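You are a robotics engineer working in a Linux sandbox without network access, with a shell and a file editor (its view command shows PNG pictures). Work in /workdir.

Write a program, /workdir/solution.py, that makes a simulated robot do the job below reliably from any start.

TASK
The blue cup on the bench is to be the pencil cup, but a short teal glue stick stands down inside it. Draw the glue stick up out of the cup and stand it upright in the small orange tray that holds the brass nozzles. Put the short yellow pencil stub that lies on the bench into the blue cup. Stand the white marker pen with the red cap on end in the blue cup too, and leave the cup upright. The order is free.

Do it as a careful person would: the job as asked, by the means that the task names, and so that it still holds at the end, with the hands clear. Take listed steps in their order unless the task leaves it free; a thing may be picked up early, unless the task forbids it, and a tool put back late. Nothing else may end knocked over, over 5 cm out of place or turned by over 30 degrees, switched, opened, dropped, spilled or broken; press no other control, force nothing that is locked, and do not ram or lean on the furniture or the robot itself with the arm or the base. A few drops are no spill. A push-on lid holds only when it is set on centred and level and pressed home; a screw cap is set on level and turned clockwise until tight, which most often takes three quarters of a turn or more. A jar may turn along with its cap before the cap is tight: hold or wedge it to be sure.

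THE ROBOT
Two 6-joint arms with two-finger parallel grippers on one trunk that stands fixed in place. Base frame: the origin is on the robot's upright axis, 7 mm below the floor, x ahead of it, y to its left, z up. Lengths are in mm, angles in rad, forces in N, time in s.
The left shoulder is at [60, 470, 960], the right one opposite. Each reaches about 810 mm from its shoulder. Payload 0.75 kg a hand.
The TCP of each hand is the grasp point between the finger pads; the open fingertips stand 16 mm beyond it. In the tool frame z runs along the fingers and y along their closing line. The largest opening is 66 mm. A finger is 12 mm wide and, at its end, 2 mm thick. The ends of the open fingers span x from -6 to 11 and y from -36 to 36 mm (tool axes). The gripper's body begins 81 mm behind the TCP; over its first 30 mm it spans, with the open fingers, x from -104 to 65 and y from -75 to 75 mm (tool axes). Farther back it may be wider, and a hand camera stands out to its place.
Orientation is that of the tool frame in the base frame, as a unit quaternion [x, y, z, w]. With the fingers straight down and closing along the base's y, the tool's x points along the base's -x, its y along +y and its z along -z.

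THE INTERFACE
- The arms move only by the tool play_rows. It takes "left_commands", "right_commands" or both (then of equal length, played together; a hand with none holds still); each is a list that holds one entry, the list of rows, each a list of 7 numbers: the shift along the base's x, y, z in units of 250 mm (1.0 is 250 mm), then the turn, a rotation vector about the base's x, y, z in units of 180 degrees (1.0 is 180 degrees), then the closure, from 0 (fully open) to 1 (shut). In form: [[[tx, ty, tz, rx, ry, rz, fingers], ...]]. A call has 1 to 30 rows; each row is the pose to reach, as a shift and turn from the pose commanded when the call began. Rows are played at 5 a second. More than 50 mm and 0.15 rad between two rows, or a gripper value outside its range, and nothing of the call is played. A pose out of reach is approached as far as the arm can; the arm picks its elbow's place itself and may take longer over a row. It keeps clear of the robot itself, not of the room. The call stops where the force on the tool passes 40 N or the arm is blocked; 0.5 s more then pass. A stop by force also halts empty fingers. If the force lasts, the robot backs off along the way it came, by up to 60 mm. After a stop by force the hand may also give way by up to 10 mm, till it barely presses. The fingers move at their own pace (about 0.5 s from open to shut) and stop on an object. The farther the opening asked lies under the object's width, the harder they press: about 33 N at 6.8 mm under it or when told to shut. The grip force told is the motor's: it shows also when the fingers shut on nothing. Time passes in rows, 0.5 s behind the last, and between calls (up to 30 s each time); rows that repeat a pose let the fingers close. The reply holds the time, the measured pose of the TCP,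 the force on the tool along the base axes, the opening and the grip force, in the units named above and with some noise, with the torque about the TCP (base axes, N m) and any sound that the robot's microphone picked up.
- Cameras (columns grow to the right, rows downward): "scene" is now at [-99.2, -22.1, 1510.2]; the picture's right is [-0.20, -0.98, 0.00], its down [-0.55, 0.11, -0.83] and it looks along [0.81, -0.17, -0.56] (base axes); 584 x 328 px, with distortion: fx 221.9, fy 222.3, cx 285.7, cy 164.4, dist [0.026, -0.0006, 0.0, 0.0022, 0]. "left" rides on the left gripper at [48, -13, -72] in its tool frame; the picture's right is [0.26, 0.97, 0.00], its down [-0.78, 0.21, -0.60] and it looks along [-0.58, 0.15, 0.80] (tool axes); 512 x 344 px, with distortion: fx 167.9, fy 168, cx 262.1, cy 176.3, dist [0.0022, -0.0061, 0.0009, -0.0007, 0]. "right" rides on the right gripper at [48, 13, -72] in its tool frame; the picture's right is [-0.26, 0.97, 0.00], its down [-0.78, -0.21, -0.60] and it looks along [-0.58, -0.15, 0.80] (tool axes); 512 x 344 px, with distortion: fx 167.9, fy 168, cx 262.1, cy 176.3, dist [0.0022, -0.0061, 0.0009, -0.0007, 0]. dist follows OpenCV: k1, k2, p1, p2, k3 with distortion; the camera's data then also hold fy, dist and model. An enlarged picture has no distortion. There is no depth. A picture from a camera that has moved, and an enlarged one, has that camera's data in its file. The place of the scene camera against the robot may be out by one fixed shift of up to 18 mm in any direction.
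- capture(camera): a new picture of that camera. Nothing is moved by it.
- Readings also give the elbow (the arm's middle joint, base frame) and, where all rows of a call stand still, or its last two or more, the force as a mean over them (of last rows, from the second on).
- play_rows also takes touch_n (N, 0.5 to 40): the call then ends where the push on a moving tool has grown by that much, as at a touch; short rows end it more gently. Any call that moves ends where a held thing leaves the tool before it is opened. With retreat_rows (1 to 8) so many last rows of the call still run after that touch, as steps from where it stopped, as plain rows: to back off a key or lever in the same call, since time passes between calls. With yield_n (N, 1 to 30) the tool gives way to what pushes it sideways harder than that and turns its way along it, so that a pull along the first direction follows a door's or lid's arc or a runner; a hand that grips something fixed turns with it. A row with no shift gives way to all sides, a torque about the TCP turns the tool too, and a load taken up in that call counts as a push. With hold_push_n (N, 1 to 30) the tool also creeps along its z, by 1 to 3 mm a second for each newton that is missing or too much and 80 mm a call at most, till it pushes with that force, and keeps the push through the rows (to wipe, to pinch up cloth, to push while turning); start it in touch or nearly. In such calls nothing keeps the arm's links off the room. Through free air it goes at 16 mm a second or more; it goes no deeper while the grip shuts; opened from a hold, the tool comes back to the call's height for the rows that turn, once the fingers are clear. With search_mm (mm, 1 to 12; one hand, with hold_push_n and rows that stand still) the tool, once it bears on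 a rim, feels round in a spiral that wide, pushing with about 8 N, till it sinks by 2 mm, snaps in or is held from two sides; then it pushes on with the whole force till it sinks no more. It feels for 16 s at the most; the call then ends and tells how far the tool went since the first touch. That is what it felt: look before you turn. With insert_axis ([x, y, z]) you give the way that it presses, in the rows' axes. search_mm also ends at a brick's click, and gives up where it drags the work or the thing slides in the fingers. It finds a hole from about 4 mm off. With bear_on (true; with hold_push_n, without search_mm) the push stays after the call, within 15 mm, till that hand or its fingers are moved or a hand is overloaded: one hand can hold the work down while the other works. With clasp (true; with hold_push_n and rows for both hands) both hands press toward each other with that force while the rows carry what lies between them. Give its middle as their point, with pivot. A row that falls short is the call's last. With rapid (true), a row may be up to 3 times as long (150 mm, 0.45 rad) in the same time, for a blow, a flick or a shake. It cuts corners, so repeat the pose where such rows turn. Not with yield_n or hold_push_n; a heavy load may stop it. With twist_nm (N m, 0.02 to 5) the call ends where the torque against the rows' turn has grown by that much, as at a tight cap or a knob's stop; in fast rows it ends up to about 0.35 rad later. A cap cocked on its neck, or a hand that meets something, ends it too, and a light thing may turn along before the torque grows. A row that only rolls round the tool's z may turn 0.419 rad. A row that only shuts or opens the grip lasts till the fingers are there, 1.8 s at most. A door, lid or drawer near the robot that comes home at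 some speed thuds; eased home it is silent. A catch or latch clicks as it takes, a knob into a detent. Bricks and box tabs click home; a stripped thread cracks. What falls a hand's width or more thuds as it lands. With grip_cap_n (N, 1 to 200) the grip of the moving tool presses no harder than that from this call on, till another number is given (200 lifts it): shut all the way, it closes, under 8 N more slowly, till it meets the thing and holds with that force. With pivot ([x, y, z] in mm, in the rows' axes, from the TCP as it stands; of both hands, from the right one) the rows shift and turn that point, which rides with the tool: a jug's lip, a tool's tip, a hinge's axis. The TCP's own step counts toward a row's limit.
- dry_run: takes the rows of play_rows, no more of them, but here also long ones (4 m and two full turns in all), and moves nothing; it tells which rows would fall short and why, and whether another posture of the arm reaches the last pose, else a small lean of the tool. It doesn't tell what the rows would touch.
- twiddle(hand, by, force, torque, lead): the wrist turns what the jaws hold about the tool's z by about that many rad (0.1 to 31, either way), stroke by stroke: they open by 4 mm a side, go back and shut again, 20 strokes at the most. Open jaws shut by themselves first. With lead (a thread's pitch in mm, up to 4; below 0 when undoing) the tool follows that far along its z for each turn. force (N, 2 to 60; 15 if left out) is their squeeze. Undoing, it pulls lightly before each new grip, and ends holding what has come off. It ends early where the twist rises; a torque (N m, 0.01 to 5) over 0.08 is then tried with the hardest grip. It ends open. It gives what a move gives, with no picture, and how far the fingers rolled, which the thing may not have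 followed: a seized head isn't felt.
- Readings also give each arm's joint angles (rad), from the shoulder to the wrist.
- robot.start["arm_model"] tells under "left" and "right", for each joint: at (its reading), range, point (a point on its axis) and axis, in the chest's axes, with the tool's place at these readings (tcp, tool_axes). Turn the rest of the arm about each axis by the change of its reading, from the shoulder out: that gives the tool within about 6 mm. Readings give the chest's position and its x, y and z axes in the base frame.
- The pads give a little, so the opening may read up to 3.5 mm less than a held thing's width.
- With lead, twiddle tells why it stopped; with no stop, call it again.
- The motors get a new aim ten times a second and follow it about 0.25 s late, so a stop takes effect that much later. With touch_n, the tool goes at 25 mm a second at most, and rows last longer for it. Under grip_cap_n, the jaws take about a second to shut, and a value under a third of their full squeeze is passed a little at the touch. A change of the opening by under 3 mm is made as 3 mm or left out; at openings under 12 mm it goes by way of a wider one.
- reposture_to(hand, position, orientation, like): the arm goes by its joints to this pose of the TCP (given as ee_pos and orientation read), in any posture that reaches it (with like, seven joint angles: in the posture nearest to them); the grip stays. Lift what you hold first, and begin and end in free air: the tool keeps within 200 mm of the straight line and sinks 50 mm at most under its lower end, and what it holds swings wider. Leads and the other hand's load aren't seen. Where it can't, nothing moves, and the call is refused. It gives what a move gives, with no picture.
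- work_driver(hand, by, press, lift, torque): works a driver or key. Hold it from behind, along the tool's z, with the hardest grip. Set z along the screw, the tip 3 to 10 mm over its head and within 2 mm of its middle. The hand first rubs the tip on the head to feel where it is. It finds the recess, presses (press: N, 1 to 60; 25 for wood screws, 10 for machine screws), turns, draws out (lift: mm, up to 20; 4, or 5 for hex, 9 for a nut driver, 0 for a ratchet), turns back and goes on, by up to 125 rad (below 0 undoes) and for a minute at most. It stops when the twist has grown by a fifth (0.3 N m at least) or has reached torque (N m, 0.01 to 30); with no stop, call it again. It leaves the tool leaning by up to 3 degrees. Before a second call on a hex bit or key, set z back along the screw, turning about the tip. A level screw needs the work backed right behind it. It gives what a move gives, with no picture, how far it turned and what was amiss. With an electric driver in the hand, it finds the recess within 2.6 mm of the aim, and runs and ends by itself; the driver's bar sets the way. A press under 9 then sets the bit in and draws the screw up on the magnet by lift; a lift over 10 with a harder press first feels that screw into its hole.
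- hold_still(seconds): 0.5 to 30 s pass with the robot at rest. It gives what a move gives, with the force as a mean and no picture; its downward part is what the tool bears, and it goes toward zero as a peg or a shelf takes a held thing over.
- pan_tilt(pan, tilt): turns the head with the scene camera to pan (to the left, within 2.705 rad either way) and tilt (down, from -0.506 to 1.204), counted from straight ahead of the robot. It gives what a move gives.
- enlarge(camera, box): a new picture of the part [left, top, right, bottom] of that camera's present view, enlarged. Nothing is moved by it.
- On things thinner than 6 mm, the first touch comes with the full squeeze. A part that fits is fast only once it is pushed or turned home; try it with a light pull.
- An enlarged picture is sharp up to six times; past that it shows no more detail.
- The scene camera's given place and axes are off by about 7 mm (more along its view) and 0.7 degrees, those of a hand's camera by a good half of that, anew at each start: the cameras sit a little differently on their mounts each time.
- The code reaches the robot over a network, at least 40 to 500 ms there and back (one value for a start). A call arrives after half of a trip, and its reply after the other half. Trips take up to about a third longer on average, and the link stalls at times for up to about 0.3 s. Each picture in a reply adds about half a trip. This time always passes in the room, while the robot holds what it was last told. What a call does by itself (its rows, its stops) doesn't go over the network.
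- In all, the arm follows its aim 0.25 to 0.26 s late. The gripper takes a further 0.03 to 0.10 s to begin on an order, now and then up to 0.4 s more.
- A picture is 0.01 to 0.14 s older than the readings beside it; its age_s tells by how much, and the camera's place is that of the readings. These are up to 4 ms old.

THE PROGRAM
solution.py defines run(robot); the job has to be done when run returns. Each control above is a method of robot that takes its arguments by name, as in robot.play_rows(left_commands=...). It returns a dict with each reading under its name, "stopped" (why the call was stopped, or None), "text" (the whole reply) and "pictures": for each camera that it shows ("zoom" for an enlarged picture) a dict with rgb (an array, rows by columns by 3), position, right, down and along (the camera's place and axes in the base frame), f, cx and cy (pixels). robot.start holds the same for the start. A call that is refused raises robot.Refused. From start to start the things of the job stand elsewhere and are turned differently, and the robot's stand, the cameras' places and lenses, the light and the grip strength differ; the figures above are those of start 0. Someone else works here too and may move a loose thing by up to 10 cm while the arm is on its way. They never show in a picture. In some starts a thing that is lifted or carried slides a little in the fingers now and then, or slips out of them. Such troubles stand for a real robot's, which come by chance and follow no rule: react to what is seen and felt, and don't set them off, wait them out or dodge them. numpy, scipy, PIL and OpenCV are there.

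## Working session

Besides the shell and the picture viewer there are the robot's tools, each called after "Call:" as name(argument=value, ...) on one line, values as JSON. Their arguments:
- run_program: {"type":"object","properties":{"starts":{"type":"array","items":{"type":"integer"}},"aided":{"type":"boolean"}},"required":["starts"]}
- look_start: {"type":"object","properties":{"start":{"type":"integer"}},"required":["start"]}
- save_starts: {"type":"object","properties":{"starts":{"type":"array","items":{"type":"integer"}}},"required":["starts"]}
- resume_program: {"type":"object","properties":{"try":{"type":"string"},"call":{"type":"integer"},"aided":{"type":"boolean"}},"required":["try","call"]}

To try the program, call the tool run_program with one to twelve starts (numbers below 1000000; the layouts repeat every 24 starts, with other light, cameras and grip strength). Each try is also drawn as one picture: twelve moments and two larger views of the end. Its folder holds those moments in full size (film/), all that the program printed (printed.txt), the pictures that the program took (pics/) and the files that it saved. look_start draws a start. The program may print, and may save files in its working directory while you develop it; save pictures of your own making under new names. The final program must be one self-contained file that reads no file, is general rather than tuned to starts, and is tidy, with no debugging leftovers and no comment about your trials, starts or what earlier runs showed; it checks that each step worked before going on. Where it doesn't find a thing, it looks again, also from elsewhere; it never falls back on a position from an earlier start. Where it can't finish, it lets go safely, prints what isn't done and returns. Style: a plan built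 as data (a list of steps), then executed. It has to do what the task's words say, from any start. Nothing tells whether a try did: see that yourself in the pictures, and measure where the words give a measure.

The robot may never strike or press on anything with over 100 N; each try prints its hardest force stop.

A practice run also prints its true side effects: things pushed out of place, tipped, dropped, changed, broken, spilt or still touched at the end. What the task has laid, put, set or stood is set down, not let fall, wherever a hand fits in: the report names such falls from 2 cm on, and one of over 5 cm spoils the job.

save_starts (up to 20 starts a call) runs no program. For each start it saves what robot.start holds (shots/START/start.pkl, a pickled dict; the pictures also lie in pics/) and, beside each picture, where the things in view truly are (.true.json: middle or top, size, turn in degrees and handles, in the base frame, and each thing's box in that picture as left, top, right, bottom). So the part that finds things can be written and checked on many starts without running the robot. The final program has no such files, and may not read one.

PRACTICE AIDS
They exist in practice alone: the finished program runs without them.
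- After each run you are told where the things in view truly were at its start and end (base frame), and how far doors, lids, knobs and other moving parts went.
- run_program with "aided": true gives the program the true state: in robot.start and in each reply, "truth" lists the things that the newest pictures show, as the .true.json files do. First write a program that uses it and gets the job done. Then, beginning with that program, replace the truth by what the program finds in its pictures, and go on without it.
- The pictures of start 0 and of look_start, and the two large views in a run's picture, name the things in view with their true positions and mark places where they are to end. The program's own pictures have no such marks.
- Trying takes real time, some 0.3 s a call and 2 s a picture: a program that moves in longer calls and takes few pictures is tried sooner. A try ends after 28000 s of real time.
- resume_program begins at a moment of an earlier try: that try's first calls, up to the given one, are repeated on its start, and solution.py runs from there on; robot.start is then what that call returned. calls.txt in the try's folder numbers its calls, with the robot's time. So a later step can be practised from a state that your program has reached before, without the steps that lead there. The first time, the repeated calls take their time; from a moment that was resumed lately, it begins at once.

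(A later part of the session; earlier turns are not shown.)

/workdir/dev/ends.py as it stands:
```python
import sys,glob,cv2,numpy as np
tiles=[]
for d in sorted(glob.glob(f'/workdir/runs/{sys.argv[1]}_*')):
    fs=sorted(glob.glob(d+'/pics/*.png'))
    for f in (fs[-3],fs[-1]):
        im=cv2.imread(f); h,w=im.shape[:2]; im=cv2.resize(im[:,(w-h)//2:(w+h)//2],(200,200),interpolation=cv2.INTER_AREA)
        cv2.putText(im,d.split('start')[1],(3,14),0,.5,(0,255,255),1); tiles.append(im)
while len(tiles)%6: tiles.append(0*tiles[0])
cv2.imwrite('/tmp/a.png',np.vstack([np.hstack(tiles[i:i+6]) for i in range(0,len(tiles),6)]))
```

Call:
run_program(starts=[1068,1069,1070,1071,1072,1073,1074,1075,1076,1077,1078,1079])

```text
start 1068: the program ran to its end; ended at 256 s after 178 calls; force stops 0; side effects: none; picture: runs/038_start1068/film.png
truly, at the start (base frame, mm): glue stick middle [532.0, 23.0, 926.0], turned -134.0 degrees; screw tray top [491.0, 115.0, 872.0], turned -133.0 degrees; carpenter pencil middle [426.0, 30.0, 872.0], turned 110.0 degrees; printed cup middle [532.0, 23.0, 906.0], turned -134.0 degrees; marker pen middle [621.0, -118.0, 878.0], turned -139.0 degrees; screw tray middle [491.0, 115.0, 881.0], turned -133.0 degrees; ball bearing middle [630.0, 109.0, 872.0], turned -134.0 degrees
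truly, at the end (base frame, mm): glue stick middle [483.0, 83.0, 921.0], turned -87.0 degrees; screw tray top [491.0, 115.0, 872.0], turned -133.0 degrees; carpenter pencil middle [551.0, 13.0, 908.0], turned -121.0 degrees; printed cup middle [533.0, 23.0, 906.0], turned -134.0 degrees; marker pen middle [526.0, 27.0, 945.0], turned -154.0 degrees
truly, parts that move: press ram slides from 0 (shut) to 62 (open) mm: -0 at the start, -0 to -0 on the way, -0 at the end; press lever turns from 0 (shut) to 110 (open) degrees: -0 at the start, -0 to -0 on the way, -0 at the end
stand the marker pen in the cup: the marker pen is not where it was
stand the glue stick in the tray: done
put the pencil stub into the cup: done
stand the marker pen in the cup: done

start 1069: the program ran to its end; ended at 222 s after 160 calls; force stops 0; side effects: none; picture: runs/038_start1069/film.png
truly, at the start (base frame, mm): glue stick middle [554.0, 6.0, 926.0], turned -94.0 degrees; screw tray top [382.0, 106.0, 871.0], turned 78.0 degrees; carpenter pencil middle [482.0, -8.0, 871.0], turned 15.0 degrees; printed cup middle [554.0, 6.0, 906.0], turned -94.0 degrees; marker pen middle [629.0, -119.0, 877.0], turned 33.0 degrees; screw tray middle [382.0, 106.0, 881.0], turned 78.0 degrees; brass nozzle middle [392.0, 117.0, 876.0], turned 68.0 degrees; brass nozzle middle [387.0, 93.0, 876.0], turned 68.0 degrees; press ram middle [465.0, 414.0, 1031.0], slid to -0.0 (shut 0.0, open 62.0); press lever middle [505.0, 454.0, 1128.0], turned to -0.0 degrees (shut 0.0, open 110.0); ball bearing middle [574.0, 135.0, 872.0], turned -94.0 degrees; sanding block middle [546.0, 287.0, 883.0], turned -94.0 degrees; printed wheel middle [589.0, 204.0, 874.0], turned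 -94.0 degrees; cleaning cloth middle [294.0, 278.0, 734.0], its own corners [[297.0, 390.0, 655.0], [281.0, 163.0, 662.0], [294.0, 171.0, 663.0], [304.0, 397.0, 670.0]], 9% lying open; ball bearing middle [614.0, 132.0, 872.0], turned -94.0 degrees
truly, at the end (base frame, mm): glue stick middle [364.0, 111.0, 921.0], turned -39.0 degrees; screw tray top [382.0, 106.0, 871.0], turned 78.0 degrees; carpenter pencil middle [569.0, -7.0, 908.0], turned -132.0 degrees; printed cup middle [553.0, 6.0, 906.0], turned -94.0 degrees; marker pen middle [541.0, 17.0, 945.0], turned 65.0 degrees; press ram middle [465.0, 414.0, 1031.0], slid to -0.0 (shut 0.0, open 62.0); press lever middle [505.0, 454.0, 1128.0], turned to -0.0 degrees (shut 0.0, open 110.0); sanding block middle [546.0, 287.0, 883.0], turned -94.0 degrees; steel cup middle [635.0, 401.0, 898.0], turned -94.0 degrees; cleaning cloth middle [294.0, 278.0, 734.0], its own corners [[297.0, 390.0, 655.0], [281.0, 163.0, 662.0], [294.0, 171.0, 663.0], [304.0, 397.0, 670.0]], 9% lying open; brass nozzle middle [392.0, 117.0, 876.0], turned 68.0 degrees; lid middle [704.0, 516.0, 1032.0], turned -4.0 degrees; screw tray middle [382.0, 106.0, 881.0], turned 78.0 degrees
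truly, parts that move: press ram slides from 0 (shut) to 62 (open) mm: -0 at the start, -0 to -0 on the way, -0 at the end; press lever turns from 0 (shut) to 110 (open) degrees: -0 at the start, -0 to -0 on the way, -0 at the end
stand the glue stick in the tray: done
put the pencil stub into the cup: done
stand the marker pen in the cup: done

start 1070: the program ran to its end; ended at 247 s after 160 calls; force stops 0; side effects: none; picture: runs/038_start1070/film.png
truly, at the start (base frame, mm): glue stick middle [528.0, 44.0, 916.0], turned -130.0 degrees; screw tray top [497.0, 256.0, 862.0], turned 134.0 degrees; carpenter pencil middle [318.0, 101.0, 862.0], turned 174.0 degrees; printed cup middle [528.0, 44.0, 896.0], turned -130.0 degrees; marker pen middle [628.0, -130.0, 868.0], turned 137.0 degrees; screw tray middle [497.0, 256.0, 871.0], turned 134.0 degrees; ball bearing middle [620.0, 137.0, 862.0], turned -130.0 degrees; ball bearing middle [650.0, 112.0, 862.0], turned -130.0 degrees; printed wheel middle [672.0, 185.0, 865.0], turned -130.0 degrees
truly, at the end (base frame, mm): glue stick middle [502.0, 224.0, 911.0], turned -151.0 degrees; screw tray top [497.0, 256.0, 862.0], turned 134.0 degrees; carpenter pencil middle [542.0, 30.0, 898.0], turned 47.0 degrees; printed cup middle [529.0, 44.0, 896.0], turned -130.0 degrees; marker pen middle [526.0, 57.0, 935.0], turned 19.0 degrees; brass nozzle middle [494.0, 270.0, 867.0], turned 124.0 degrees; screw tray middle [497.0, 256.0, 871.0], turned 134.0 degrees; brass nozzle middle [511.0, 252.0, 867.0], turned 124.0 degrees; press ram middle [693.0, 428.0, 1021.0], slid to -0.0 (shut 0.0, open 62.0)
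truly, parts that move: press ram slides from 0 (shut) to 62 (open) mm: -0 at the start, -0 to -0 on the way, -0 at the end; press lever turns from 0 (shut) to 110 (open) degrees: -0 at the start, -0 to -0 on the way, -0 at the end
stand the glue stick in the tray: done
put the pencil stub into the cup: done
stand the marker pen in the cup: done

start 1071: the program ran to its end; ended at 210 s after 165 calls; force stops 0; side effects: none; picture: runs/038_start1071/film.png
truly, at the start (base frame, mm): glue stick middle [526.0, -39.0, 924.0], turned -137.0 degrees; screw tray top [452.0, 63.0, 870.0], turned 40.0 degrees; carpenter pencil middle [389.0, 5.0, 870.0], turned 67.0 degrees; printed cup middle [526.0, -39.0, 904.0], turned -137.0 degrees; marker pen middle [578.0, -291.0, 876.0], turned 98.0 degrees; brass nozzle middle [447.0, 50.0, 875.0], turned 30.0 degrees; screw tray middle [452.0, 63.0, 879.0], turned 40.0 degrees; ball bearing middle [627.0, 43.0, 870.0], turned -137.0 degrees
truly, at the end (base frame, mm): glue stick middle [418.0, 60.0, 919.0], turned -129.0 degrees; screw tray top [452.0, 63.0, 870.0], turned 40.0 degrees; carpenter pencil middle [539.0, -25.0, 906.0], turned -50.0 degrees; printed cup middle [526.0, -39.0, 904.0], turned -137.0 degrees; marker pen middle [519.0, -49.0, 943.0], turned 107.0 degrees
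truly, parts that move: press ram slides from 0 (shut) to 62 (open) mm: -0 at the start, -0 to -0 on the way, -0 at the end
stand the glue stick in the tray: done
put the pencil stub into the cup: done
stand the marker pen in the cup: done

start 1072: the program ran to its end; ended at 256 s after 181 calls; force stops 0; side effects: none; picture: runs/038_start1072/film.png
truly, at the start (base frame, mm): glue stick middle [511.0, -27.0, 926.0], turned -139.0 degrees; screw tray top [591.0, 225.0, 872.0], turned 38.0 degrees; carpenter pencil middle [350.0, 92.0, 872.0], turned -57.0 degrees; printed cup middle [511.0, -27.0, 906.0], turned -139.0 degrees; marker pen middle [622.0, -249.0, 878.0], turned -24.0 degrees; screw tray middle [591.0, 225.0, 881.0], turned 38.0 degrees; ball bearing middle [616.0, 50.0, 872.0], turned -139.0 degrees
truly, at the end (base frame, mm): glue stick middle [561.0, 221.0, 921.0], turned -100.0 degrees; screw tray top [591.0, 225.0, 872.0], turned 38.0 degrees; carpenter pencil middle [524.0, -16.0, 908.0], turned 128.0 degrees; printed cup middle [510.0, -29.0, 906.0], turned -139.0 degrees; marker pen middle [500.0, -34.0, 945.0], turned 12.0 degrees
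truly, parts that move: press ram slides from 0 (shut) to 62 (open) mm: -0 at the start, -0 to -0 on the way, -0 at the end; press lever turns from 0 (shut) to 110 (open) degrees: -0 at the start, -0 to -0 on the way, -0 at the end
put the pencil stub into the cup: the pencil stub is not where it was
stand the glue stick in the tray: done
put the pencil stub into the cup: done
stand the marker pen in the cup: done

start 1073: the program ran to its end; ended at 299 s after 214 calls; force stops 0; side effects: none; picture: runs/038_start1073/film.png
truly, at the start (base frame, mm): glue stick middle [546.0, 5.0, 923.0], turned -130.0 degrees; screw tray top [527.0, 202.0, 868.0], turned 128.0 degrees; carpenter pencil middle [365.0, 86.0, 869.0], turned -19.0 degrees; printed cup middle [546.0, 5.0, 903.0], turned -130.0 degrees; marker pen middle [550.0, -96.0, 874.0], turned -45.0 degrees; screw tray middle [527.0, 202.0, 878.0], turned 128.0 degrees
truly, at the end (base frame, mm): glue stick middle [528.0, 172.0, 918.0], turned -140.0 degrees; screw tray top [527.0, 202.0, 868.0], turned 128.0 degrees; carpenter pencil middle [565.0, -8.0, 905.0], turned -129.0 degrees; printed cup middle [548.0, 4.0, 903.0], turned -129.0 degrees; marker pen middle [537.0, 11.0, 942.0], turned 159.0 degrees; brass nozzle middle [525.0, 217.0, 873.0], turned 118.0 degrees; screw tray middle [527.0, 202.0, 878.0], turned 128.0 degrees; brass nozzle middle [541.0, 197.0, 873.0], turned 118.0 degrees
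truly, parts that move: press ram slides from 0 (shut) to 62 (open) mm: -0 at the start, -0 to -0 on the way, -0 at the end; press lever turns from 0 (shut) to 110 (open) degrees: -0 at the start, -0 to -0 on the way, -0 at the end
put the pencil stub into the cup: the pencil stub is not where it was
put the pencil stub into the cup: the pencil stub slipped out of the fingers
stand the glue stick in the tray: done
put the pencil stub into the cup: done
stand the marker pen in the cup: done

start 1074: the program ran to its end; ended at 216 s after 156 calls; force stops 0; side effects: none; picture: runs/038_start1074/film.png
truly, at the start (base frame, mm): glue stick middle [536.0, 2.0, 922.0], turned -139.0 degrees; screw tray top [554.0, 244.0, 868.0], turned -104.0 degrees; carpenter pencil middle [336.0, 56.0, 868.0], turned -116.0 degrees; printed cup middle [536.0, 2.0, 903.0], turned -139.0 degrees; marker pen middle [476.0, -113.0, 874.0], turned 172.0 degrees; screw tray middle [554.0, 244.0, 877.0], turned -104.0 degrees; ball bearing middle [640.0, 81.0, 868.0], turned -139.0 degrees
truly, at the end (base frame, mm): glue stick middle [570.0, 237.0, 917.0], turned -160.0 degrees; screw tray top [554.0, 244.0, 868.0], turned -104.0 degrees; carpenter pencil middle [552.0, -12.0, 905.0], turned 46.0 degrees; printed cup middle [537.0, 2.0, 903.0], turned -139.0 degrees; marker pen middle [527.0, 9.0, 942.0], turned 57.0 degrees; screw tray middle [554.0, 244.0, 877.0], turned -104.0 degrees
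truly, parts that move: press ram slides from 0 (shut) to 62 (open) mm: -0 at the start, -0 to -0 on the way, -0 at the end; press lever turns from 0 (shut) to 110 (open) degrees: -0 at the start, -0 to -0 on the way, -0 at the end
stand the glue stick in the tray: done
put the pencil stub into the cup: done
stand the marker pen in the cup: done

start 1075: the program ran to its end; ended at 245 s after 160 calls; force stops 0; side effects: none; picture: runs/038_start1075/film.png
truly, at the start (base frame, mm): glue stick middle [526.0, -22.0, 916.0], turned -139.0 degrees; screw tray top [558.0, 219.0, 862.0], turned 63.0 degrees; carpenter pencil middle [433.0, 130.0, 862.0], turned 127.0 degrees; printed cup middle [526.0, -22.0, 896.0], turned -139.0 degrees; marker pen middle [536.0, -159.0, 868.0], turned 38.0 degrees; screw tray middle [558.0, 219.0, 871.0], turned 63.0 degrees; ball bearing middle [631.0, 55.0, 862.0], turned -139.0 degrees
truly, at the end (base frame, mm): glue stick middle [555.0, 249.0, 911.0], turned -152.0 degrees; screw tray top [558.0, 219.0, 862.0], turned 63.0 degrees; carpenter pencil middle [542.0, -9.0, 898.0], turned -51.0 degrees; printed cup middle [527.0, -22.0, 896.0], turned -139.0 degrees; marker pen middle [523.0, -28.0, 935.0], turned 2.0 degrees
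truly, parts that move: press ram slides from 0 (shut) to 62 (open) mm: -0 at the start, -0 to -0 on the way, -0 at the end; press lever turns from 0 (shut) to 110 (open) degrees: -0 at the start, -0 to -0 on the way, -0 at the end
stand the glue stick in the tray: done
put the pencil stub into the cup: done
stand the marker pen in the cup: done

start 1076: the program ran to its end; ended at 224 s after 157 calls; force stops 0; side effects: none; picture: runs/038_start1076/film.png
truly, at the start (base frame, mm): glue stick middle [374.0, -382.0, 923.0], turned 178.0 degrees; screw tray top [475.0, -262.0, 869.0], turned 164.0 degrees; carpenter pencil middle [321.0, -207.0, 869.0], turned 21.0 degrees; printed cup middle [374.0, -382.0, 903.0], turned 178.0 degrees; marker pen middle [310.0, -494.0, 875.0], turned 144.0 degrees; ball bearing middle [503.0, -436.0, 869.0], turned 178.0 degrees; ball bearing middle [504.0, -396.0, 869.0], turned 178.0 degrees; screw tray middle [475.0, -262.0, 878.0], turned 164.0 degrees; brass nozzle middle [465.0, -252.0, 874.0], turned 154.0 degrees; hex driver middle [498.0, -536.0, 872.0], turned 178.0 degrees; printed wheel middle [573.0, -408.0, 872.0], turned 178.0 degrees; sanding block middle [655.0, -361.0, 881.0], turned 178.0 degrees
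truly, at the end (base frame, mm): glue stick middle [495.0, -284.0, 918.0], turned -172.0 degrees; screw tray top [475.0, -262.0, 869.0], turned 164.0 degrees; carpenter pencil middle [394.0, -386.0, 905.0], turned -101.0 degrees; printed cup middle [375.0, -382.0, 903.0], turned 178.0 degrees; marker pen middle [363.0, -378.0, 942.0], turned 141.0 degrees; ball bearing middle [503.0, -436.0, 869.0], turned 178.0 degrees; ball bearing middle [504.0, -396.0, 869.0], turned 178.0 degrees; hex driver middle [498.0, -536.0, 872.0], turned 178.0 degrees; screw tray middle [475.0, -262.0, 878.0], turned 164.0 degrees; brass nozzle middle [465.0, -251.0, 874.0], turned 154.0 degrees; brass nozzle middle [489.0, -258.0, 874.0], turned 154.0 degrees; printed wheel middle [573.0, -408.0, 872.0], turned 178.0 degrees
truly, parts that move: press ram slides from 0 (shut) to 62 (open) mm: -0 at the start, -0 to -0 on the way, -0 at the end; press lever turns from 0 (shut) to 110 (open) degrees: -0 at the start, -0 to -0 on the way, -0 at the end
stand the glue stick in the tray: done
put the pencil stub into the cup: done
stand the marker pen in the cup: done

start 1077: the program ran to its end; ended at 268 s after 176 calls; force stops 0; side effects: none; picture: runs/038_start1077/film.png
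truly, at the start (base frame, mm): glue stick middle [506.0, -25.0, 918.0], turned -132.0 degrees; screw tray top [540.0, 243.0, 864.0], turned -160.0 degrees; carpenter pencil middle [443.0, 26.0, 864.0], turned -60.0 degrees; printed cup middle [506.0, -25.0, 898.0], turned -132.0 degrees; marker pen middle [617.0, -131.0, 870.0], turned 36.0 degrees; screw tray middle [540.0, 243.0, 873.0], turned -160.0 degrees; ball bearing middle [601.0, 64.0, 864.0], turned -132.0 degrees; press ram middle [686.0, 351.0, 1023.0], slid to -0.0 (shut 0.0, open 62.0); ball bearing middle [630.0, 37.0, 864.0], turned -132.0 degrees; printed wheel middle [655.0, 109.0, 867.0], turned -132.0 degrees; sanding block middle [672.0, 202.0, 876.0], turned -132.0 degrees
truly, at the end (base frame, mm): glue stick middle [573.0, 236.0, 913.0], turned -164.0 degrees; screw tray top [540.0, 243.0, 864.0], turned -160.0 degrees; carpenter pencil middle [522.0, -11.0, 901.0], turned 130.0 degrees; printed cup middle [507.0, -24.0, 898.0], turned -132.0 degrees; marker pen middle [501.0, -29.0, 937.0], turned -16.0 degrees; screw tray middle [540.0, 243.0, 873.0], turned -160.0 degrees; press ram middle [686.0, 351.0, 1023.0], slid to -0.0 (shut 0.0, open 62.0)
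truly, parts that move: press ram slides from 0 (shut) to 62 (open) mm: -0 at the start, -0 to -0 on the way, -0 at the end; press lever turns from 0 (shut) to 110 (open) degrees: -0 at the start, -0 to -0 on the way, -0 at the end
put the pencil stub into the cup: the pencil stub is not where it was
stand the glue stick in the tray: done
put the pencil stub into the cup: done
stand the marker pen in the cup: done

start 1078: the program ran to its end; ended at 275 s after 163 calls; force stops 0; side effects: none; picture: runs/038_start1078/film.png
truly, at the start (base frame, mm): glue stick middle [533.0, -13.0, 911.0], turned -136.0 degrees; screw tray top [570.0, 253.0, 857.0], turned -61.0 degrees; carpenter pencil middle [439.0, 42.0, 857.0], turned -1.0 degrees; printed cup middle [533.0, -13.0, 891.0], turned -136.0 degrees; marker pen middle [527.0, -161.0, 863.0], turned -48.0 degrees; screw tray middle [570.0, 253.0, 866.0], turned -61.0 degrees; ball bearing middle [633.0, 70.0, 857.0], turned -136.0 degrees
truly, at the end (base frame, mm): glue stick middle [574.0, 286.0, 906.0], turned -56.0 degrees; screw tray top [571.0, 253.0, 857.0], turned -61.0 degrees; carpenter pencil middle [546.0, -24.0, 893.0], turned -134.0 degrees; printed cup middle [531.0, -10.0, 891.0], turned -134.0 degrees; marker pen middle [522.0, -3.0, 930.0], turned -156.0 degrees; screw tray middle [571.0, 253.0, 866.0], turned -61.0 degrees
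truly, parts that move: press ram slides from 0 (shut) to 62 (open) mm: -0 at the start, -0 to -0 on the way, -0 at the end; press lever turns from 0 (shut) to 110 (open) degrees: -0 at the start, -0 to -0 on the way, -0 at the end
stand the glue stick in the tray: done
put the pencil stub into the cup: done
stand the marker pen in the cup: done

start 1079: the program ran to its end; ended at 228 s after 168 calls; force stops 0; side effects: none; picture: runs/038_start1079/film.png
truly, at the start (base frame, mm): glue stick middle [518.0, 40.0, 917.0], turned -129.0 degrees; screw tray top [494.0, 220.0, 862.0], turned -151.0 degrees; carpenter pencil middle [434.0, -11.0, 862.0], turned -37.0 degrees; printed cup middle [518.0, 40.0, 897.0], turned -129.0 degrees; marker pen middle [496.0, -96.0, 868.0], turned 169.0 degrees; screw tray middle [494.0, 220.0, 872.0], turned -151.0 degrees; ball bearing middle [607.0, 135.0, 863.0], turned -129.0 degrees
truly, at the end (base frame, mm): glue stick middle [502.0, 203.0, 912.0], turned -85.0 degrees; screw tray top [494.0, 220.0, 862.0], turned -151.0 degrees; carpenter pencil middle [534.0, 64.0, 899.0], turned 153.0 degrees; printed cup middle [523.0, 44.0, 897.0], turned -130.0 degrees; marker pen middle [518.0, 36.0, 936.0], turned 74.0 degrees; brass nozzle middle [480.0, 220.0, 867.0], turned -161.0 degrees; brass nozzle middle [502.0, 232.0, 867.0], turned -161.0 degrees; screw tray middle [494.0, 220.0, 872.0], turned -151.0 degrees; press ram middle [675.0, 427.0, 1022.0], slid to -0.0 (shut 0.0, open 62.0); cleaning cloth middle [457.0, 411.0, 725.0], its own corners [[522.0, 502.0, 646.0], [382.0, 324.0, 653.0], [396.0, 323.0, 654.0], [532.0, 504.0, 661.0]], 9% lying open
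truly, parts that move: press ram slides from 0 (shut) to 62 (open) mm: -0 at the start, -0 to -0 on the way, -0 at the end; press lever turns from 0 (shut) to 110 (open) degrees: -0 at the start, -0 to -0 on the way, -0 at the end
put the pencil stub into the cup: the pencil stub is not where it was
stand the glue stick in the tray: done
put the pencil stub into the cup: done
stand the marker pen in the cup: done
```

```bash
cd /workdir && python3 dev/ends.py 038 && cat runs/038_start1073/printed.txt && ls runs/038_start1073 && cat runs/038_start1073/calls.txt | sed -n 1,220p | cut -c1-170
```

```text
put the pencil stub into the cup: the pencil stub is not where it was
put the pencil stub into the cup: the pencil stub slipped out of the fingers
stand the glue stick in the tray: done
put the pencil stub into the cup: done
stand the marker pen in the cup: done
calls.txt
film
film.png
pics
printed.txt
solution.py
1 4.6 s play_rows
2 9.2 s play_rows
3 10.5 s play_rows
4 11.7 s play_rows
5 11.8 s capture
6 13.3 s play_rows
7 13.4 s capture
8 15.1 s play_rows
9 15.2 s capture
10 17.1 s play_rows
11 17.2 s capture
12 18.7 s play_rows
13 18.8 s capture
14 20.3 s play_rows
15 20.4 s capture
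16 21.2 s capture
17 21.4 s enlarge
18 21.7 s enlarge
19 21.9 s capture
20 22.1 s enlarge
21 22.3 s enlarge
22 22.6 s enlarge
23 22.9 s enlarge
24 23.2 s capture
25 23.4 s enlarge
26 23.7 s enlarge
27 23.9 s enlarge
28 24.3 s enlarge
29 24.6 s enlarge
30 25.2 s enlarge
31 25.6 s enlarge
32 25.9 s enlarge
33 28.5 s play_rows
34 33.3 s play_rows
35 35.4 s play_rows
36 35.5 s enlarge
37 35.8 s capture
38 37.8 s play_rows
39 37.9 s enlarge
40 38.2 s enlarge
41 40.1 s play_rows
42 40.3 s enlarge
43 40.5 s enlarge
44 41.9 s play_rows
45 43.1 s play_rows
46 44.5 s play_rows
47 45.8 s play_rows
48 47.2 s play_rows
49 51.0 s play_rows
50 55.3 s play_rows
51 55.4 s enlarge
52 55.7 s capture
53 59.2 s play_rows
54 59.3 s enlarge
55 59.5 s enlarge
56 61.0 s play_rows
57 62.8 s play_rows
58 63.0 s enlarge
59 63.2 s enlarge
60 64.7 s play_rows
61 66.5 s play_rows
62 67.8 s play_rows
63 70.0 s play_rows
64 71.9 s play_rows
65 73.9 s play_rows
66 76.7 s play_rows
67 81.6 s play_rows
68 81.7 s enlarge
69 82.0 s enlarge
70 82.3 s enlarge
71 82.5 s enlarge
72 89.5 s play_rows
73 94.4 s play_rows
74 95.2 s play_rows
75 95.3 s enlarge
76 95.5 s capture
77 97.9 s play_rows
78 98.0 s enlarge
79 98.2 s enlarge
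80 100.2 s play_rows
81 100.3 s enlarge
82 100.5 s enlarge
83 103.4 s play_rows
84 106.2 s play_rows
85 110.9 s play_rows
86 111.0 s enlarge
87 111.3 s enlarge
88 111.5 s enlarge
89 111.9 s enlarge
90 117.8 s play_rows
91 122.9 s play_rows
92 124.1 s play_rows
93 124.2 s enlarge
94 124.4 s capture
95 126.8 s play_rows
96 126.9 s enlarge
97 127.1 s enlarge
98 129.1 s play_rows
99 129.2 s enlarge
100 129.4 s enlarge
101 130.7 s play_rows
102 132.1 s play_rows
103 133.4 s play_rows
104 134.6 s play_rows
105 136.2 s play_rows
106 137.4 s play_rows
107 138.9 s play_rows
108 140.7 s play_rows
109 143.6 s play_rows
110 144.8 s play_rows
111 147.6 s play_rows
112 152.4 s play_rows
113 153.8 s play_rows
114 154.0 s enlarge
115 154.2 s enlarge
116 154.6 s enlarge
117 160.5 s play_rows
118 165.3 s play_rows
119 166.6 s play_rows
120 166.7 s enlarge
121 166.9 s capture
122 169.3 s play_rows
123 169.4 s enlarge
124 169.7 s enlarge
125 171.6 s play_rows
126 171.7 s enlarge
127 171.9 s enlarge
128 173.2 s play_rows
129 174.7 s play_rows
130 175.9 s play_rows
131 177.7 s play_rows
132 179.3 s play_rows
133 180.6 s play_rows
134 182.0 s play_rows
135 183.8 s play_rows
136 188.7 s play_rows
137 190.1 s play_rows
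138 190.2 s enlarge
139 190.5 s capture
140 193.3 s play_rows
141 193.4 s enlarge
142 193.7 s enlarge
143 195.3 s play_rows
144 198.5 s play_rows
145 198.6 s enlarge
146 198.9 s enlarge
147 200.3 s play_rows
148 201.5 s play_rows
149 202.8 s play_rows
150 204.4 s play_rows
151 205.6 s play_rows
152 207.5 s play_rows
153 209.5 s play_rows
154 212.3 s play_rows
155 217.2 s play_rows
156 219.6 s play_rows
157 219.7 s enlarge
158 220.0 s enlarge
159 220.3 s enlarge
160 220.6 s enlarge
161 222.7 s play_rows
162 227.5 s play_rows
163 229.2 s play_rows
164 229.3 s enlarge
165 229.5 s capture
166 231.9 s play_rows
167 232.0 s enlarge
168 232.3 s enlarge
169 234.2 s play_rows
170 234.3 s enlarge
171 234.6 s enlarge
172 236.1 s play_rows
173 237.3 s play_rows
174 238.6 s play_rows
175 239.8 s play_rows
176 241.0 s play_rows
177 242.5 s play_rows
178 243.8 s play_rows
179 245.8 s play_rows
180 247.0 s play_rows
181 248.4 s play_rows
182 250.1 s play_rows
183 251.3 s play_rows
184 252.5 s play_rows
185 254.3 s play_rows
186 259.2 s play_rows
187 261.0 s play_rows
188 261.1 s enlarge
189 261.4 s capture
190 266.5 s play_rows
191 268.1 s play_rows
192 268.2 s enlarge
193 268.5 s enlarge
194 269.9 s play_rows
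195 272.7 s play_rows
196 272.8 s enlarge
197 273.0 s enlarge
198 274.6 s play_rows
199 275.9 s play_rows
200 277.5 s play_rows
201 278.9 s play_rows
202 280.1 s play_rows
203 282.4 s play_rows
204 283.9 s play_rows
205 286.1 s play_rows
206 288.9 s play_rows
207 293.8 s play_rows
208 296.8 s play_rows
209 296.9 s enlarge
210 297.3 s enlarge
211 297.8 s enlarge
212 298.1 s enlarge
213 298.4 s enlarge
214 298.7 s enlarge
```

View /tmp/a.png

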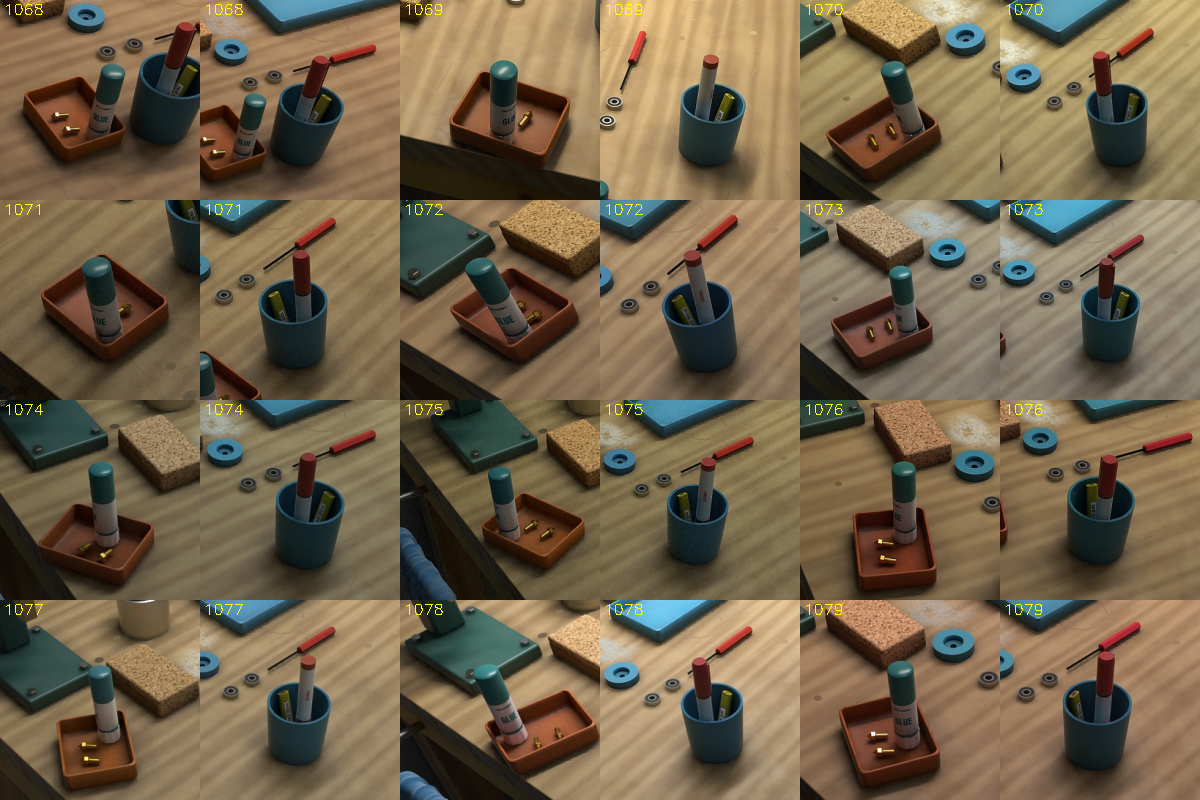

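Call:
run_program(starts=[1080,1081,1082,1083,1084,1085,1086,1087,1088,1089,1090,1091])

```text
start 1080: the program ran to its end; ended at 270 s after 180 calls; force stops 0; side effects: nozzle was pushed out of place; nozzle was pushed out of place; picture: runs/039_start1080/film.png
truly, at the start (base frame, mm): glue stick middle [531.0, 18.0, 925.0], turned -133.0 degrees; screw tray top [539.0, 292.0, 870.0], turned 125.0 degrees; carpenter pencil middle [502.0, 121.0, 871.0], turned -121.0 degrees; printed cup middle [531.0, 18.0, 905.0], turned -133.0 degrees; marker pen middle [629.0, -151.0, 876.0], turned 36.0 degrees; screw tray middle [539.0, 292.0, 880.0], turned 125.0 degrees; ball bearing middle [627.0, 107.0, 871.0], turned -133.0 degrees
truly, at the end (base frame, mm): glue stick middle [535.0, 263.0, 920.0], turned -25.0 degrees; screw tray top [521.0, 276.0, 870.0], turned 114.0 degrees; carpenter pencil middle [548.0, 4.0, 907.0], turned 48.0 degrees; printed cup middle [533.0, 18.0, 905.0], turned -132.0 degrees; marker pen middle [523.0, 28.0, 944.0], turned -6.0 degrees; screw tray middle [521.0, 276.0, 880.0], turned 114.0 degrees
truly, parts that move: press ram slides from 0 (shut) to 62 (open) mm: -0 at the start, -0 to -0 on the way, -0 at the end; press lever turns from 0 (shut) to 110 (open) degrees: -0 at the start, -0 to -0 on the way, -0 at the end
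stand the glue stick in the tray: the tray is not where it was
stand the glue stick in the tray: done
put the pencil stub into the cup: done
stand the marker pen in the cup: done

start 1081: the program ran to its end; ended at 274 s after 170 calls; force stops 0; side effects: none; picture: runs/039_start1081/film.png
truly, at the start (base frame, mm): glue stick middle [525.0, -45.0, 915.0], turned -131.0 degrees; screw tray top [496.0, 184.0, 861.0], turned -123.0 degrees; carpenter pencil middle [398.0, 53.0, 861.0], turned -53.0 degrees; printed cup middle [525.0, -45.0, 896.0], turned -131.0 degrees; marker pen middle [646.0, -197.0, 867.0], turned 117.0 degrees; screw tray middle [496.0, 184.0, 870.0], turned -123.0 degrees; ball bearing middle [618.0, 47.0, 861.0], turned -131.0 degrees
truly, at the end (base frame, mm): glue stick middle [525.0, 198.0, 910.0], turned -16.0 degrees; screw tray top [496.0, 184.0, 861.0], turned -123.0 degrees; carpenter pencil middle [539.0, -31.0, 897.0], turned 136.0 degrees; printed cup middle [525.0, -45.0, 896.0], turned -131.0 degrees; marker pen middle [511.0, -52.0, 935.0], turned 152.0 degrees; brass nozzle middle [496.0, 199.0, 866.0], turned -133.0 degrees; brass nozzle middle [483.0, 178.0, 866.0], turned -133.0 degrees; screw tray middle [496.0, 184.0, 870.0], turned -123.0 degrees; press ram middle [695.0, 337.0, 1021.0], slid to -0.0 (shut 0.0, open 62.0)
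truly, parts that move: press ram slides from 0 (shut) to 62 (open) mm: -0 at the start, -0 to -0 on the way, -0 at the end; press lever turns from 0 (shut) to 110 (open) degrees: -0 at the start, -0 to -0 on the way, -0 at the end
stand the glue stick in the tray: done
put the pencil stub into the cup: done
stand the marker pen in the cup: done

start 1082: the program ran to its end; ended at 221 s after 161 calls; force stops 0; side effects: none; picture: runs/039_start1082/film.png
truly, at the start (base frame, mm): glue stick middle [536.0, 27.0, 909.0], turned -132.0 degrees; screw tray top [479.0, 129.0, 855.0], turned -22.0 degrees; carpenter pencil middle [409.0, 172.0, 855.0], turned 140.0 degrees; printed cup middle [536.0, 27.0, 889.0], turned -132.0 degrees; marker pen middle [542.0, -167.0, 861.0], turned 175.0 degrees; screw tray middle [479.0, 129.0, 864.0], turned -22.0 degrees; ball bearing middle [631.0, 116.0, 855.0], turned -132.0 degrees
truly, at the end (base frame, mm): glue stick middle [460.0, 154.0, 904.0], turned -76.0 degrees; screw tray top [479.0, 129.0, 855.0], turned -22.0 degrees; carpenter pencil middle [553.0, 9.0, 892.0], turned -135.0 degrees; printed cup middle [539.0, 25.0, 889.0], turned -134.0 degrees; marker pen middle [534.0, 36.0, 928.0], turned 118.0 degrees
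truly, parts that move: press ram slides from 0 (shut) to 62 (open) mm: -0 at the start, -0 to -0 on the way, -0 at the end; press lever turns from 0 (shut) to 110 (open) degrees: -0 at the start, -0 to -0 on the way, -0 at the end
stand the glue stick in the tray: done
put the pencil stub into the cup: done
stand the marker pen in the cup: done

start 1083: the program ran to its end; ended at 218 s after 161 calls; force stops 0; side effects: none; picture: runs/039_start1083/film.png
truly, at the start (base frame, mm): glue stick middle [505.0, -32.0, 913.0], turned -137.0 degrees; screw tray top [480.0, 138.0, 858.0], turned 98.0 degrees; carpenter pencil middle [321.0, 11.0, 859.0], turned 19.0 degrees; printed cup middle [505.0, -32.0, 893.0], turned -137.0 degrees; marker pen middle [612.0, -243.0, 864.0], turned -166.0 degrees; screw tray middle [480.0, 138.0, 868.0], turned 98.0 degrees; ball bearing middle [606.0, 50.0, 859.0], turned -137.0 degrees
truly, at the end (base frame, mm): glue stick middle [468.0, 109.0, 908.0], turned -146.0 degrees; screw tray top [480.0, 138.0, 858.0], turned 98.0 degrees; carpenter pencil middle [522.0, -20.0, 895.0], turned 126.0 degrees; printed cup middle [507.0, -32.0, 893.0], turned -137.0 degrees; marker pen middle [498.0, -41.0, 932.0], turned -168.0 degrees
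truly, parts that move: press ram slides from 0 (shut) to 62 (open) mm: -0 at the start, -0 to -0 on the way, -0 at the end; press lever turns from 0 (shut) to 110 (open) degrees: -0 at the start, -0 to -0 on the way, -0 at the end
stand the glue stick in the tray: done
put the pencil stub into the cup: done
stand the marker pen in the cup: done

start 1084: the program ran to its end; ended at 205 s after 161 calls; force stops 0; side effects: none; picture: runs/039_start1084/film.png
truly, at the start (base frame, mm): glue stick middle [522.0, 30.0, 910.0], turned -134.0 degrees; screw tray top [522.0, 253.0, 856.0], turned -62.0 degrees; carpenter pencil middle [420.0, 27.0, 856.0], turned -56.0 degrees; printed cup middle [522.0, 30.0, 890.0], turned -134.0 degrees; marker pen middle [624.0, -216.0, 862.0], turned 166.0 degrees; screw tray middle [522.0, 253.0, 865.0], turned -62.0 degrees; ball bearing middle [620.0, 116.0, 856.0], turned -134.0 degrees
truly, at the end (base frame, mm): glue stick middle [526.0, 283.0, 905.0], turned -144.0 degrees; screw tray top [522.0, 253.0, 856.0], turned -62.0 degrees; carpenter pencil middle [535.0, 14.0, 892.0], turned 43.0 degrees; printed cup middle [523.0, 31.0, 890.0], turned -134.0 degrees; marker pen middle [518.0, 41.0, 929.0], turned 78.0 degrees; brass nozzle middle [510.0, 261.0, 861.0], turned -72.0 degrees; screw tray middle [522.0, 253.0, 865.0], turned -62.0 degrees; brass nozzle middle [521.0, 239.0, 861.0], turned -72.0 degrees
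truly, parts that move: press ram slides from 0 (shut) to 62 (open) mm: -0 at the start, -0 to -0 on the way, -0 at the end; press lever turns from 0 (shut) to 110 (open) degrees: -0 at the start, -0 to -0 on the way, -0 at the end
stand the glue stick in the tray: done
put the pencil stub into the cup: done
stand the marker pen in the cup: done

start 1085: the program ran to its end; ended at 223 s after 163 calls; force stops 0; side effects: none; picture: runs/039_start1085/film.png
truly, at the start (base frame, mm): glue stick middle [551.0, 20.0, 919.0], turned -95.0 degrees; screw tray top [407.0, 248.0, 864.0], turned -78.0 degrees; carpenter pencil middle [385.0, 143.0, 865.0], turned -10.0 degrees; printed cup middle [551.0, 20.0, 899.0], turned -95.0 degrees; marker pen middle [638.0, -82.0, 870.0], turned -33.0 degrees; brass nozzle middle [403.0, 234.0, 869.0], turned -88.0 degrees; brass nozzle middle [398.0, 259.0, 869.0], turned -88.0 degrees; screw tray middle [407.0, 248.0, 874.0], turned -78.0 degrees; press ram middle [468.0, 429.0, 1024.0], slid to -0.0 (shut 0.0, open 62.0); ball bearing middle [573.0, 149.0, 865.0], turned -95.0 degrees; sanding block middle [547.0, 302.0, 876.0], turned -95.0 degrees; printed wheel middle [589.0, 217.0, 867.0], turned -95.0 degrees; press lever middle [509.0, 468.0, 1121.0], turned to -0.0 degrees (shut 0.0, open 110.0); cleaning cloth middle [295.0, 295.0, 727.0], its own corners [[300.0, 408.0, 648.0], [281.0, 181.0, 656.0], [294.0, 188.0, 656.0], [306.0, 415.0, 663.0]], 9% lying open; ball bearing middle [613.0, 145.0, 865.0], turned -95.0 degrees
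truly, at the end (base frame, mm): glue stick middle [419.0, 276.0, 914.0], turned 21.0 degrees; screw tray top [408.0, 248.0, 864.0], turned -78.0 degrees; carpenter pencil middle [567.0, 4.0, 901.0], turned 51.0 degrees; printed cup middle [552.0, 19.0, 899.0], turned -96.0 degrees; marker pen middle [544.0, 32.0, 938.0], turned 101.0 degrees; press ram middle [468.0, 429.0, 1024.0], slid to -0.0 (shut 0.0, open 62.0); press lever middle [509.0, 468.0, 1121.0], turned to -0.0 degrees (shut 0.0, open 110.0); screw tray middle [408.0, 248.0, 874.0], turned -78.0 degrees; sanding block middle [547.0, 302.0, 876.0], turned -95.0 degrees; cleaning cloth middle [295.0, 295.0, 727.0], its own corners [[300.0, 408.0, 648.0], [281.0, 181.0, 656.0], [294.0, 188.0, 656.0], [306.0, 415.0, 663.0]], 9% lying open; steel cup middle [637.0, 414.0, 891.0], turned -95.0 degrees
truly, parts that move: press ram slides from 0 (shut) to 62 (open) mm: -0 at the start, -0 to -0 on the way, -0 at the end; press lever turns from 0 (shut) to 110 (open) degrees: -0 at the start, -0 to -0 on the way, -0 at the end
stand the glue stick in the tray: done
put the pencil stub into the cup: done
stand the marker pen in the cup: done

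start 1086: the program ran to its end; ended at 224 s after 162 calls; force stops 0; side effects: none; picture: runs/039_start1086/film.png
truly, at the start (base frame, mm): glue stick middle [547.0, 23.0, 927.0], turned -129.0 degrees; screw tray top [538.0, 267.0, 872.0], turned 63.0 degrees; carpenter pencil middle [433.0, 115.0, 873.0], turned -136.0 degrees; printed cup middle [547.0, 23.0, 907.0], turned -129.0 degrees; marker pen middle [567.0, -138.0, 878.0], turned 117.0 degrees; screw tray middle [538.0, 267.0, 882.0], turned 63.0 degrees; ball bearing middle [638.0, 117.0, 873.0], turned -129.0 degrees
truly, at the end (base frame, mm): glue stick middle [535.0, 300.0, 922.0], turned -90.0 degrees; screw tray top [538.0, 267.0, 872.0], turned 63.0 degrees; carpenter pencil middle [558.0, 15.0, 907.0], turned 51.0 degrees; printed cup middle [546.0, 24.0, 907.0], turned -129.0 degrees; marker pen middle [526.0, 29.0, 946.0], turned 21.0 degrees; screw tray middle [538.0, 267.0, 882.0], turned 63.0 degrees; press ram middle [709.0, 408.0, 1032.0], slid to -0.0 (shut 0.0, open 62.0)
truly, parts that move: press ram slides from 0 (shut) to 62 (open) mm: -0 at the start, -0 to -0 on the way, -0 at the end; press lever turns from 0 (shut) to 110 (open) degrees: -0 at the start, -0 to -0 on the way, -0 at the end
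stand the glue stick in the tray: done
put the pencil stub into the cup: done
stand the marker pen in the cup: done

start 1087: the program ran to its end; ended at 246 s after 173 calls; force stops 0; side effects: none; picture: runs/039_start1087/film.png
truly, at the start (base frame, mm): glue stick middle [541.0, 64.0, 926.0], turned -134.0 degrees; screw tray top [578.0, 307.0, 872.0], turned -125.0 degrees; carpenter pencil middle [478.0, 137.0, 872.0], turned -9.0 degrees; printed cup middle [541.0, 64.0, 906.0], turned -134.0 degrees; marker pen middle [485.0, 5.0, 878.0], turned -33.0 degrees; screw tray middle [578.0, 307.0, 881.0], turned -125.0 degrees; ball bearing middle [639.0, 151.0, 872.0], turned -134.0 degrees; ball bearing middle [668.0, 123.0, 872.0], turned -134.0 degrees
truly, at the end (base frame, mm): glue stick middle [604.0, 320.0, 921.0], turned -87.0 degrees; screw tray top [578.0, 307.0, 872.0], turned -125.0 degrees; carpenter pencil middle [555.0, 54.0, 907.0], turned -127.0 degrees; printed cup middle [542.0, 64.0, 906.0], turned -134.0 degrees; marker pen middle [527.0, 70.0, 945.0], turned -69.0 degrees; brass nozzle middle [565.0, 302.0, 877.0], turned -135.0 degrees; brass nozzle middle [579.0, 322.0, 877.0], turned -135.0 degrees; screw tray middle [578.0, 307.0, 881.0], turned -125.0 degrees
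truly, parts that move: press ram slides from 0 (shut) to 62 (open) mm: -0 at the start, -0 to -0 on the way, -0 at the end; press lever turns from 0 (shut) to 110 (open) degrees: -0 at the start, -0 to -0 on the way, -0 at the end
put the pencil stub into the cup: the pencil stub is not where it was
stand the glue stick in the tray: done
put the pencil stub into the cup: done
stand the marker pen in the cup: done

start 1088: the program ran to its end; ended at 207 s after 157 calls; force stops 0; side effects: none; picture: runs/039_start1088/film.png
truly, at the start (base frame, mm): glue stick middle [504.0, -10.0, 926.0], turned -128.0 degrees; screw tray top [450.0, 192.0, 871.0], turned -85.0 degrees; carpenter pencil middle [454.0, -77.0, 872.0], turned 13.0 degrees; printed cup middle [504.0, -10.0, 906.0], turned -128.0 degrees; marker pen middle [511.0, -165.0, 878.0], turned 22.0 degrees; screw tray middle [450.0, 192.0, 881.0], turned -85.0 degrees; ball bearing middle [592.0, 86.0, 872.0], turned -128.0 degrees
truly, at the end (base frame, mm): glue stick middle [467.0, 220.0, 921.0], turned -76.0 degrees; screw tray top [450.0, 192.0, 871.0], turned -85.0 degrees; carpenter pencil middle [517.0, 6.0, 908.0], turned 137.0 degrees; printed cup middle [505.0, -9.0, 906.0], turned -127.0 degrees; marker pen middle [493.0, -16.0, 945.0], turned -11.0 degrees; press ram middle [657.0, 378.0, 1031.0], slid to -0.0 (shut 0.0, open 62.0); screw tray middle [450.0, 192.0, 881.0], turned -85.0 degrees; brass nozzle middle [444.0, 179.0, 877.0], turned -95.0 degrees; press lever middle [712.0, 389.0, 1129.0], turned to -0.0 degrees (shut 0.0, open 110.0); cleaning cloth middle [439.0, 360.0, 734.0], its own corners [[504.0, 452.0, 656.0], [365.0, 272.0, 663.0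], [379.0, 271.0, 664.0], [513.0, 454.0, 670.0]], 9% lying open
truly, parts that move: press ram slides from 0 (shut) to 62 (open) mm: -0 at the start, -0 to -0 on the way, -0 at the end; press lever turns from 0 (shut) to 110 (open) degrees: -0 at the start, -0 to -0 on the way, -0 at the end
stand the glue stick in the tray: done
put the pencil stub into the cup: done
stand the marker pen in the cup: done

start 1089: the program ran to its end; ended at 275 s after 177 calls; force stops 0; side effects: none; picture: runs/039_start1089/film.png
truly, at the start (base frame, mm): glue stick middle [550.0, 89.0, 919.0], turned -132.0 degrees; screw tray top [505.0, 237.0, 864.0], turned 130.0 degrees; carpenter pencil middle [439.0, 186.0, 865.0], turned 60.0 degrees; printed cup middle [550.0, 89.0, 899.0], turned -132.0 degrees; marker pen middle [595.0, -101.0, 870.0], turned -163.0 degrees; screw tray middle [505.0, 237.0, 874.0], turned 130.0 degrees; ball bearing middle [645.0, 178.0, 865.0], turned -132.0 degrees
truly, at the end (base frame, mm): glue stick middle [511.0, 205.0, 914.0], turned -153.0 degrees; screw tray top [505.0, 237.0, 864.0], turned 130.0 degrees; carpenter pencil middle [564.0, 77.0, 900.0], turned -130.0 degrees; printed cup middle [551.0, 88.0, 899.0], turned -133.0 degrees; marker pen middle [539.0, 95.0, 938.0], turned 58.0 degrees; brass nozzle middle [503.0, 252.0, 869.0], turned 120.0 degrees; screw tray middle [505.0, 237.0, 874.0], turned 130.0 degrees; brass nozzle middle [519.0, 232.0, 869.0], turned 120.0 degrees
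truly, parts that move: press ram slides from 0 (shut) to 62 (open) mm: -0 at the start, -0 to -0 on the way, -0 at the end; press lever turns from 0 (shut) to 110 (open) degrees: -0 at the start, -0 to -0 on the way, -0 at the end
put the pencil stub into the cup: the pencil stub is not where it was
stand the glue stick in the tray: done
put the pencil stub into the cup: done
stand the marker pen in the cup: done

start 1090: the program ran to its end; ended at 293 s after 178 calls; force stops 0; side effects: none; picture: runs/039_start1090/film.png
truly, at the start (base frame, mm): glue stick middle [519.0, -11.0, 917.0], turned -136.0 degrees; screw tray top [579.0, 253.0, 862.0], turned 65.0 degrees; carpenter pencil middle [445.0, 42.0, 863.0], turned -143.0 degrees; printed cup middle [519.0, -11.0, 897.0], turned -136.0 degrees; marker pen middle [620.0, -133.0, 869.0], turned 42.0 degrees; screw tray middle [579.0, 253.0, 872.0], turned 65.0 degrees
truly, at the end (base frame, mm): glue stick middle [556.0, 236.0, 912.0], turned -155.0 degrees; screw tray top [579.0, 253.0, 862.0], turned 65.0 degrees; carpenter pencil middle [533.0, -28.0, 899.0], turned 42.0 degrees; printed cup middle [520.0, -13.0, 897.0], turned -137.0 degrees; marker pen middle [512.0, 1.0, 936.0], turned 42.0 degrees; screw tray middle [579.0, 253.0, 872.0], turned 65.0 degrees
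truly, parts that move: press ram slides from 0 (shut) to 62 (open) mm: -0 at the start, -0 to -0 on the way, -0 at the end; press lever turns from 0 (shut) to 110 (open) degrees: -0 at the start, -0 to -0 on the way, -0 at the end
put the pencil stub into the cup: the pencil stub is not where it was
stand the glue stick in the tray: done
put the pencil stub into the cup: done
stand the marker pen in the cup: done

start 1091: the program ran to its end; ended at 252 s after 159 calls; force stops 0; side effects: none; picture: runs/039_start1091/film.png
truly, at the start (base frame, mm): glue stick middle [519.0, -6.0, 910.0], turned -134.0 degrees; screw tray top [580.0, 292.0, 855.0], turned -159.0 degrees; carpenter pencil middle [467.0, 113.0, 856.0], turned 116.0 degrees; printed cup middle [519.0, -6.0, 890.0], turned -134.0 degrees; marker pen middle [609.0, -254.0, 861.0], turned 11.0 degrees; screw tray middle [580.0, 292.0, 865.0], turned -159.0 degrees; ball bearing middle [616.0, 82.0, 856.0], turned -134.0 degrees
truly, at the end (base frame, mm): glue stick middle [609.0, 286.0, 905.0], turned -79.0 degrees; screw tray top [580.0, 292.0, 855.0], turned -159.0 degrees; carpenter pencil middle [538.0, -20.0, 892.0], turned -131.0 degrees; printed cup middle [522.0, -8.0, 890.0], turned -131.0 degrees; marker pen middle [510.0, -2.0, 929.0], turned 97.0 degrees; screw tray middle [580.0, 292.0, 865.0], turned -159.0 degrees
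truly, parts that move: press ram slides from 0 (shut) to 62 (open) mm: -0 at the start, -0 to -0 on the way, -0 at the end; press lever turns from 0 (shut) to 110 (open) degrees: -0 at the start, -0 to -0 on the way, -0 at the end
stand the glue stick in the tray: done
put the pencil stub into the cup: done
stand the marker pen in the cup: done
```

```bash
cd /workdir && python3 dev/ends.py 039
```

```text
(no output)
```

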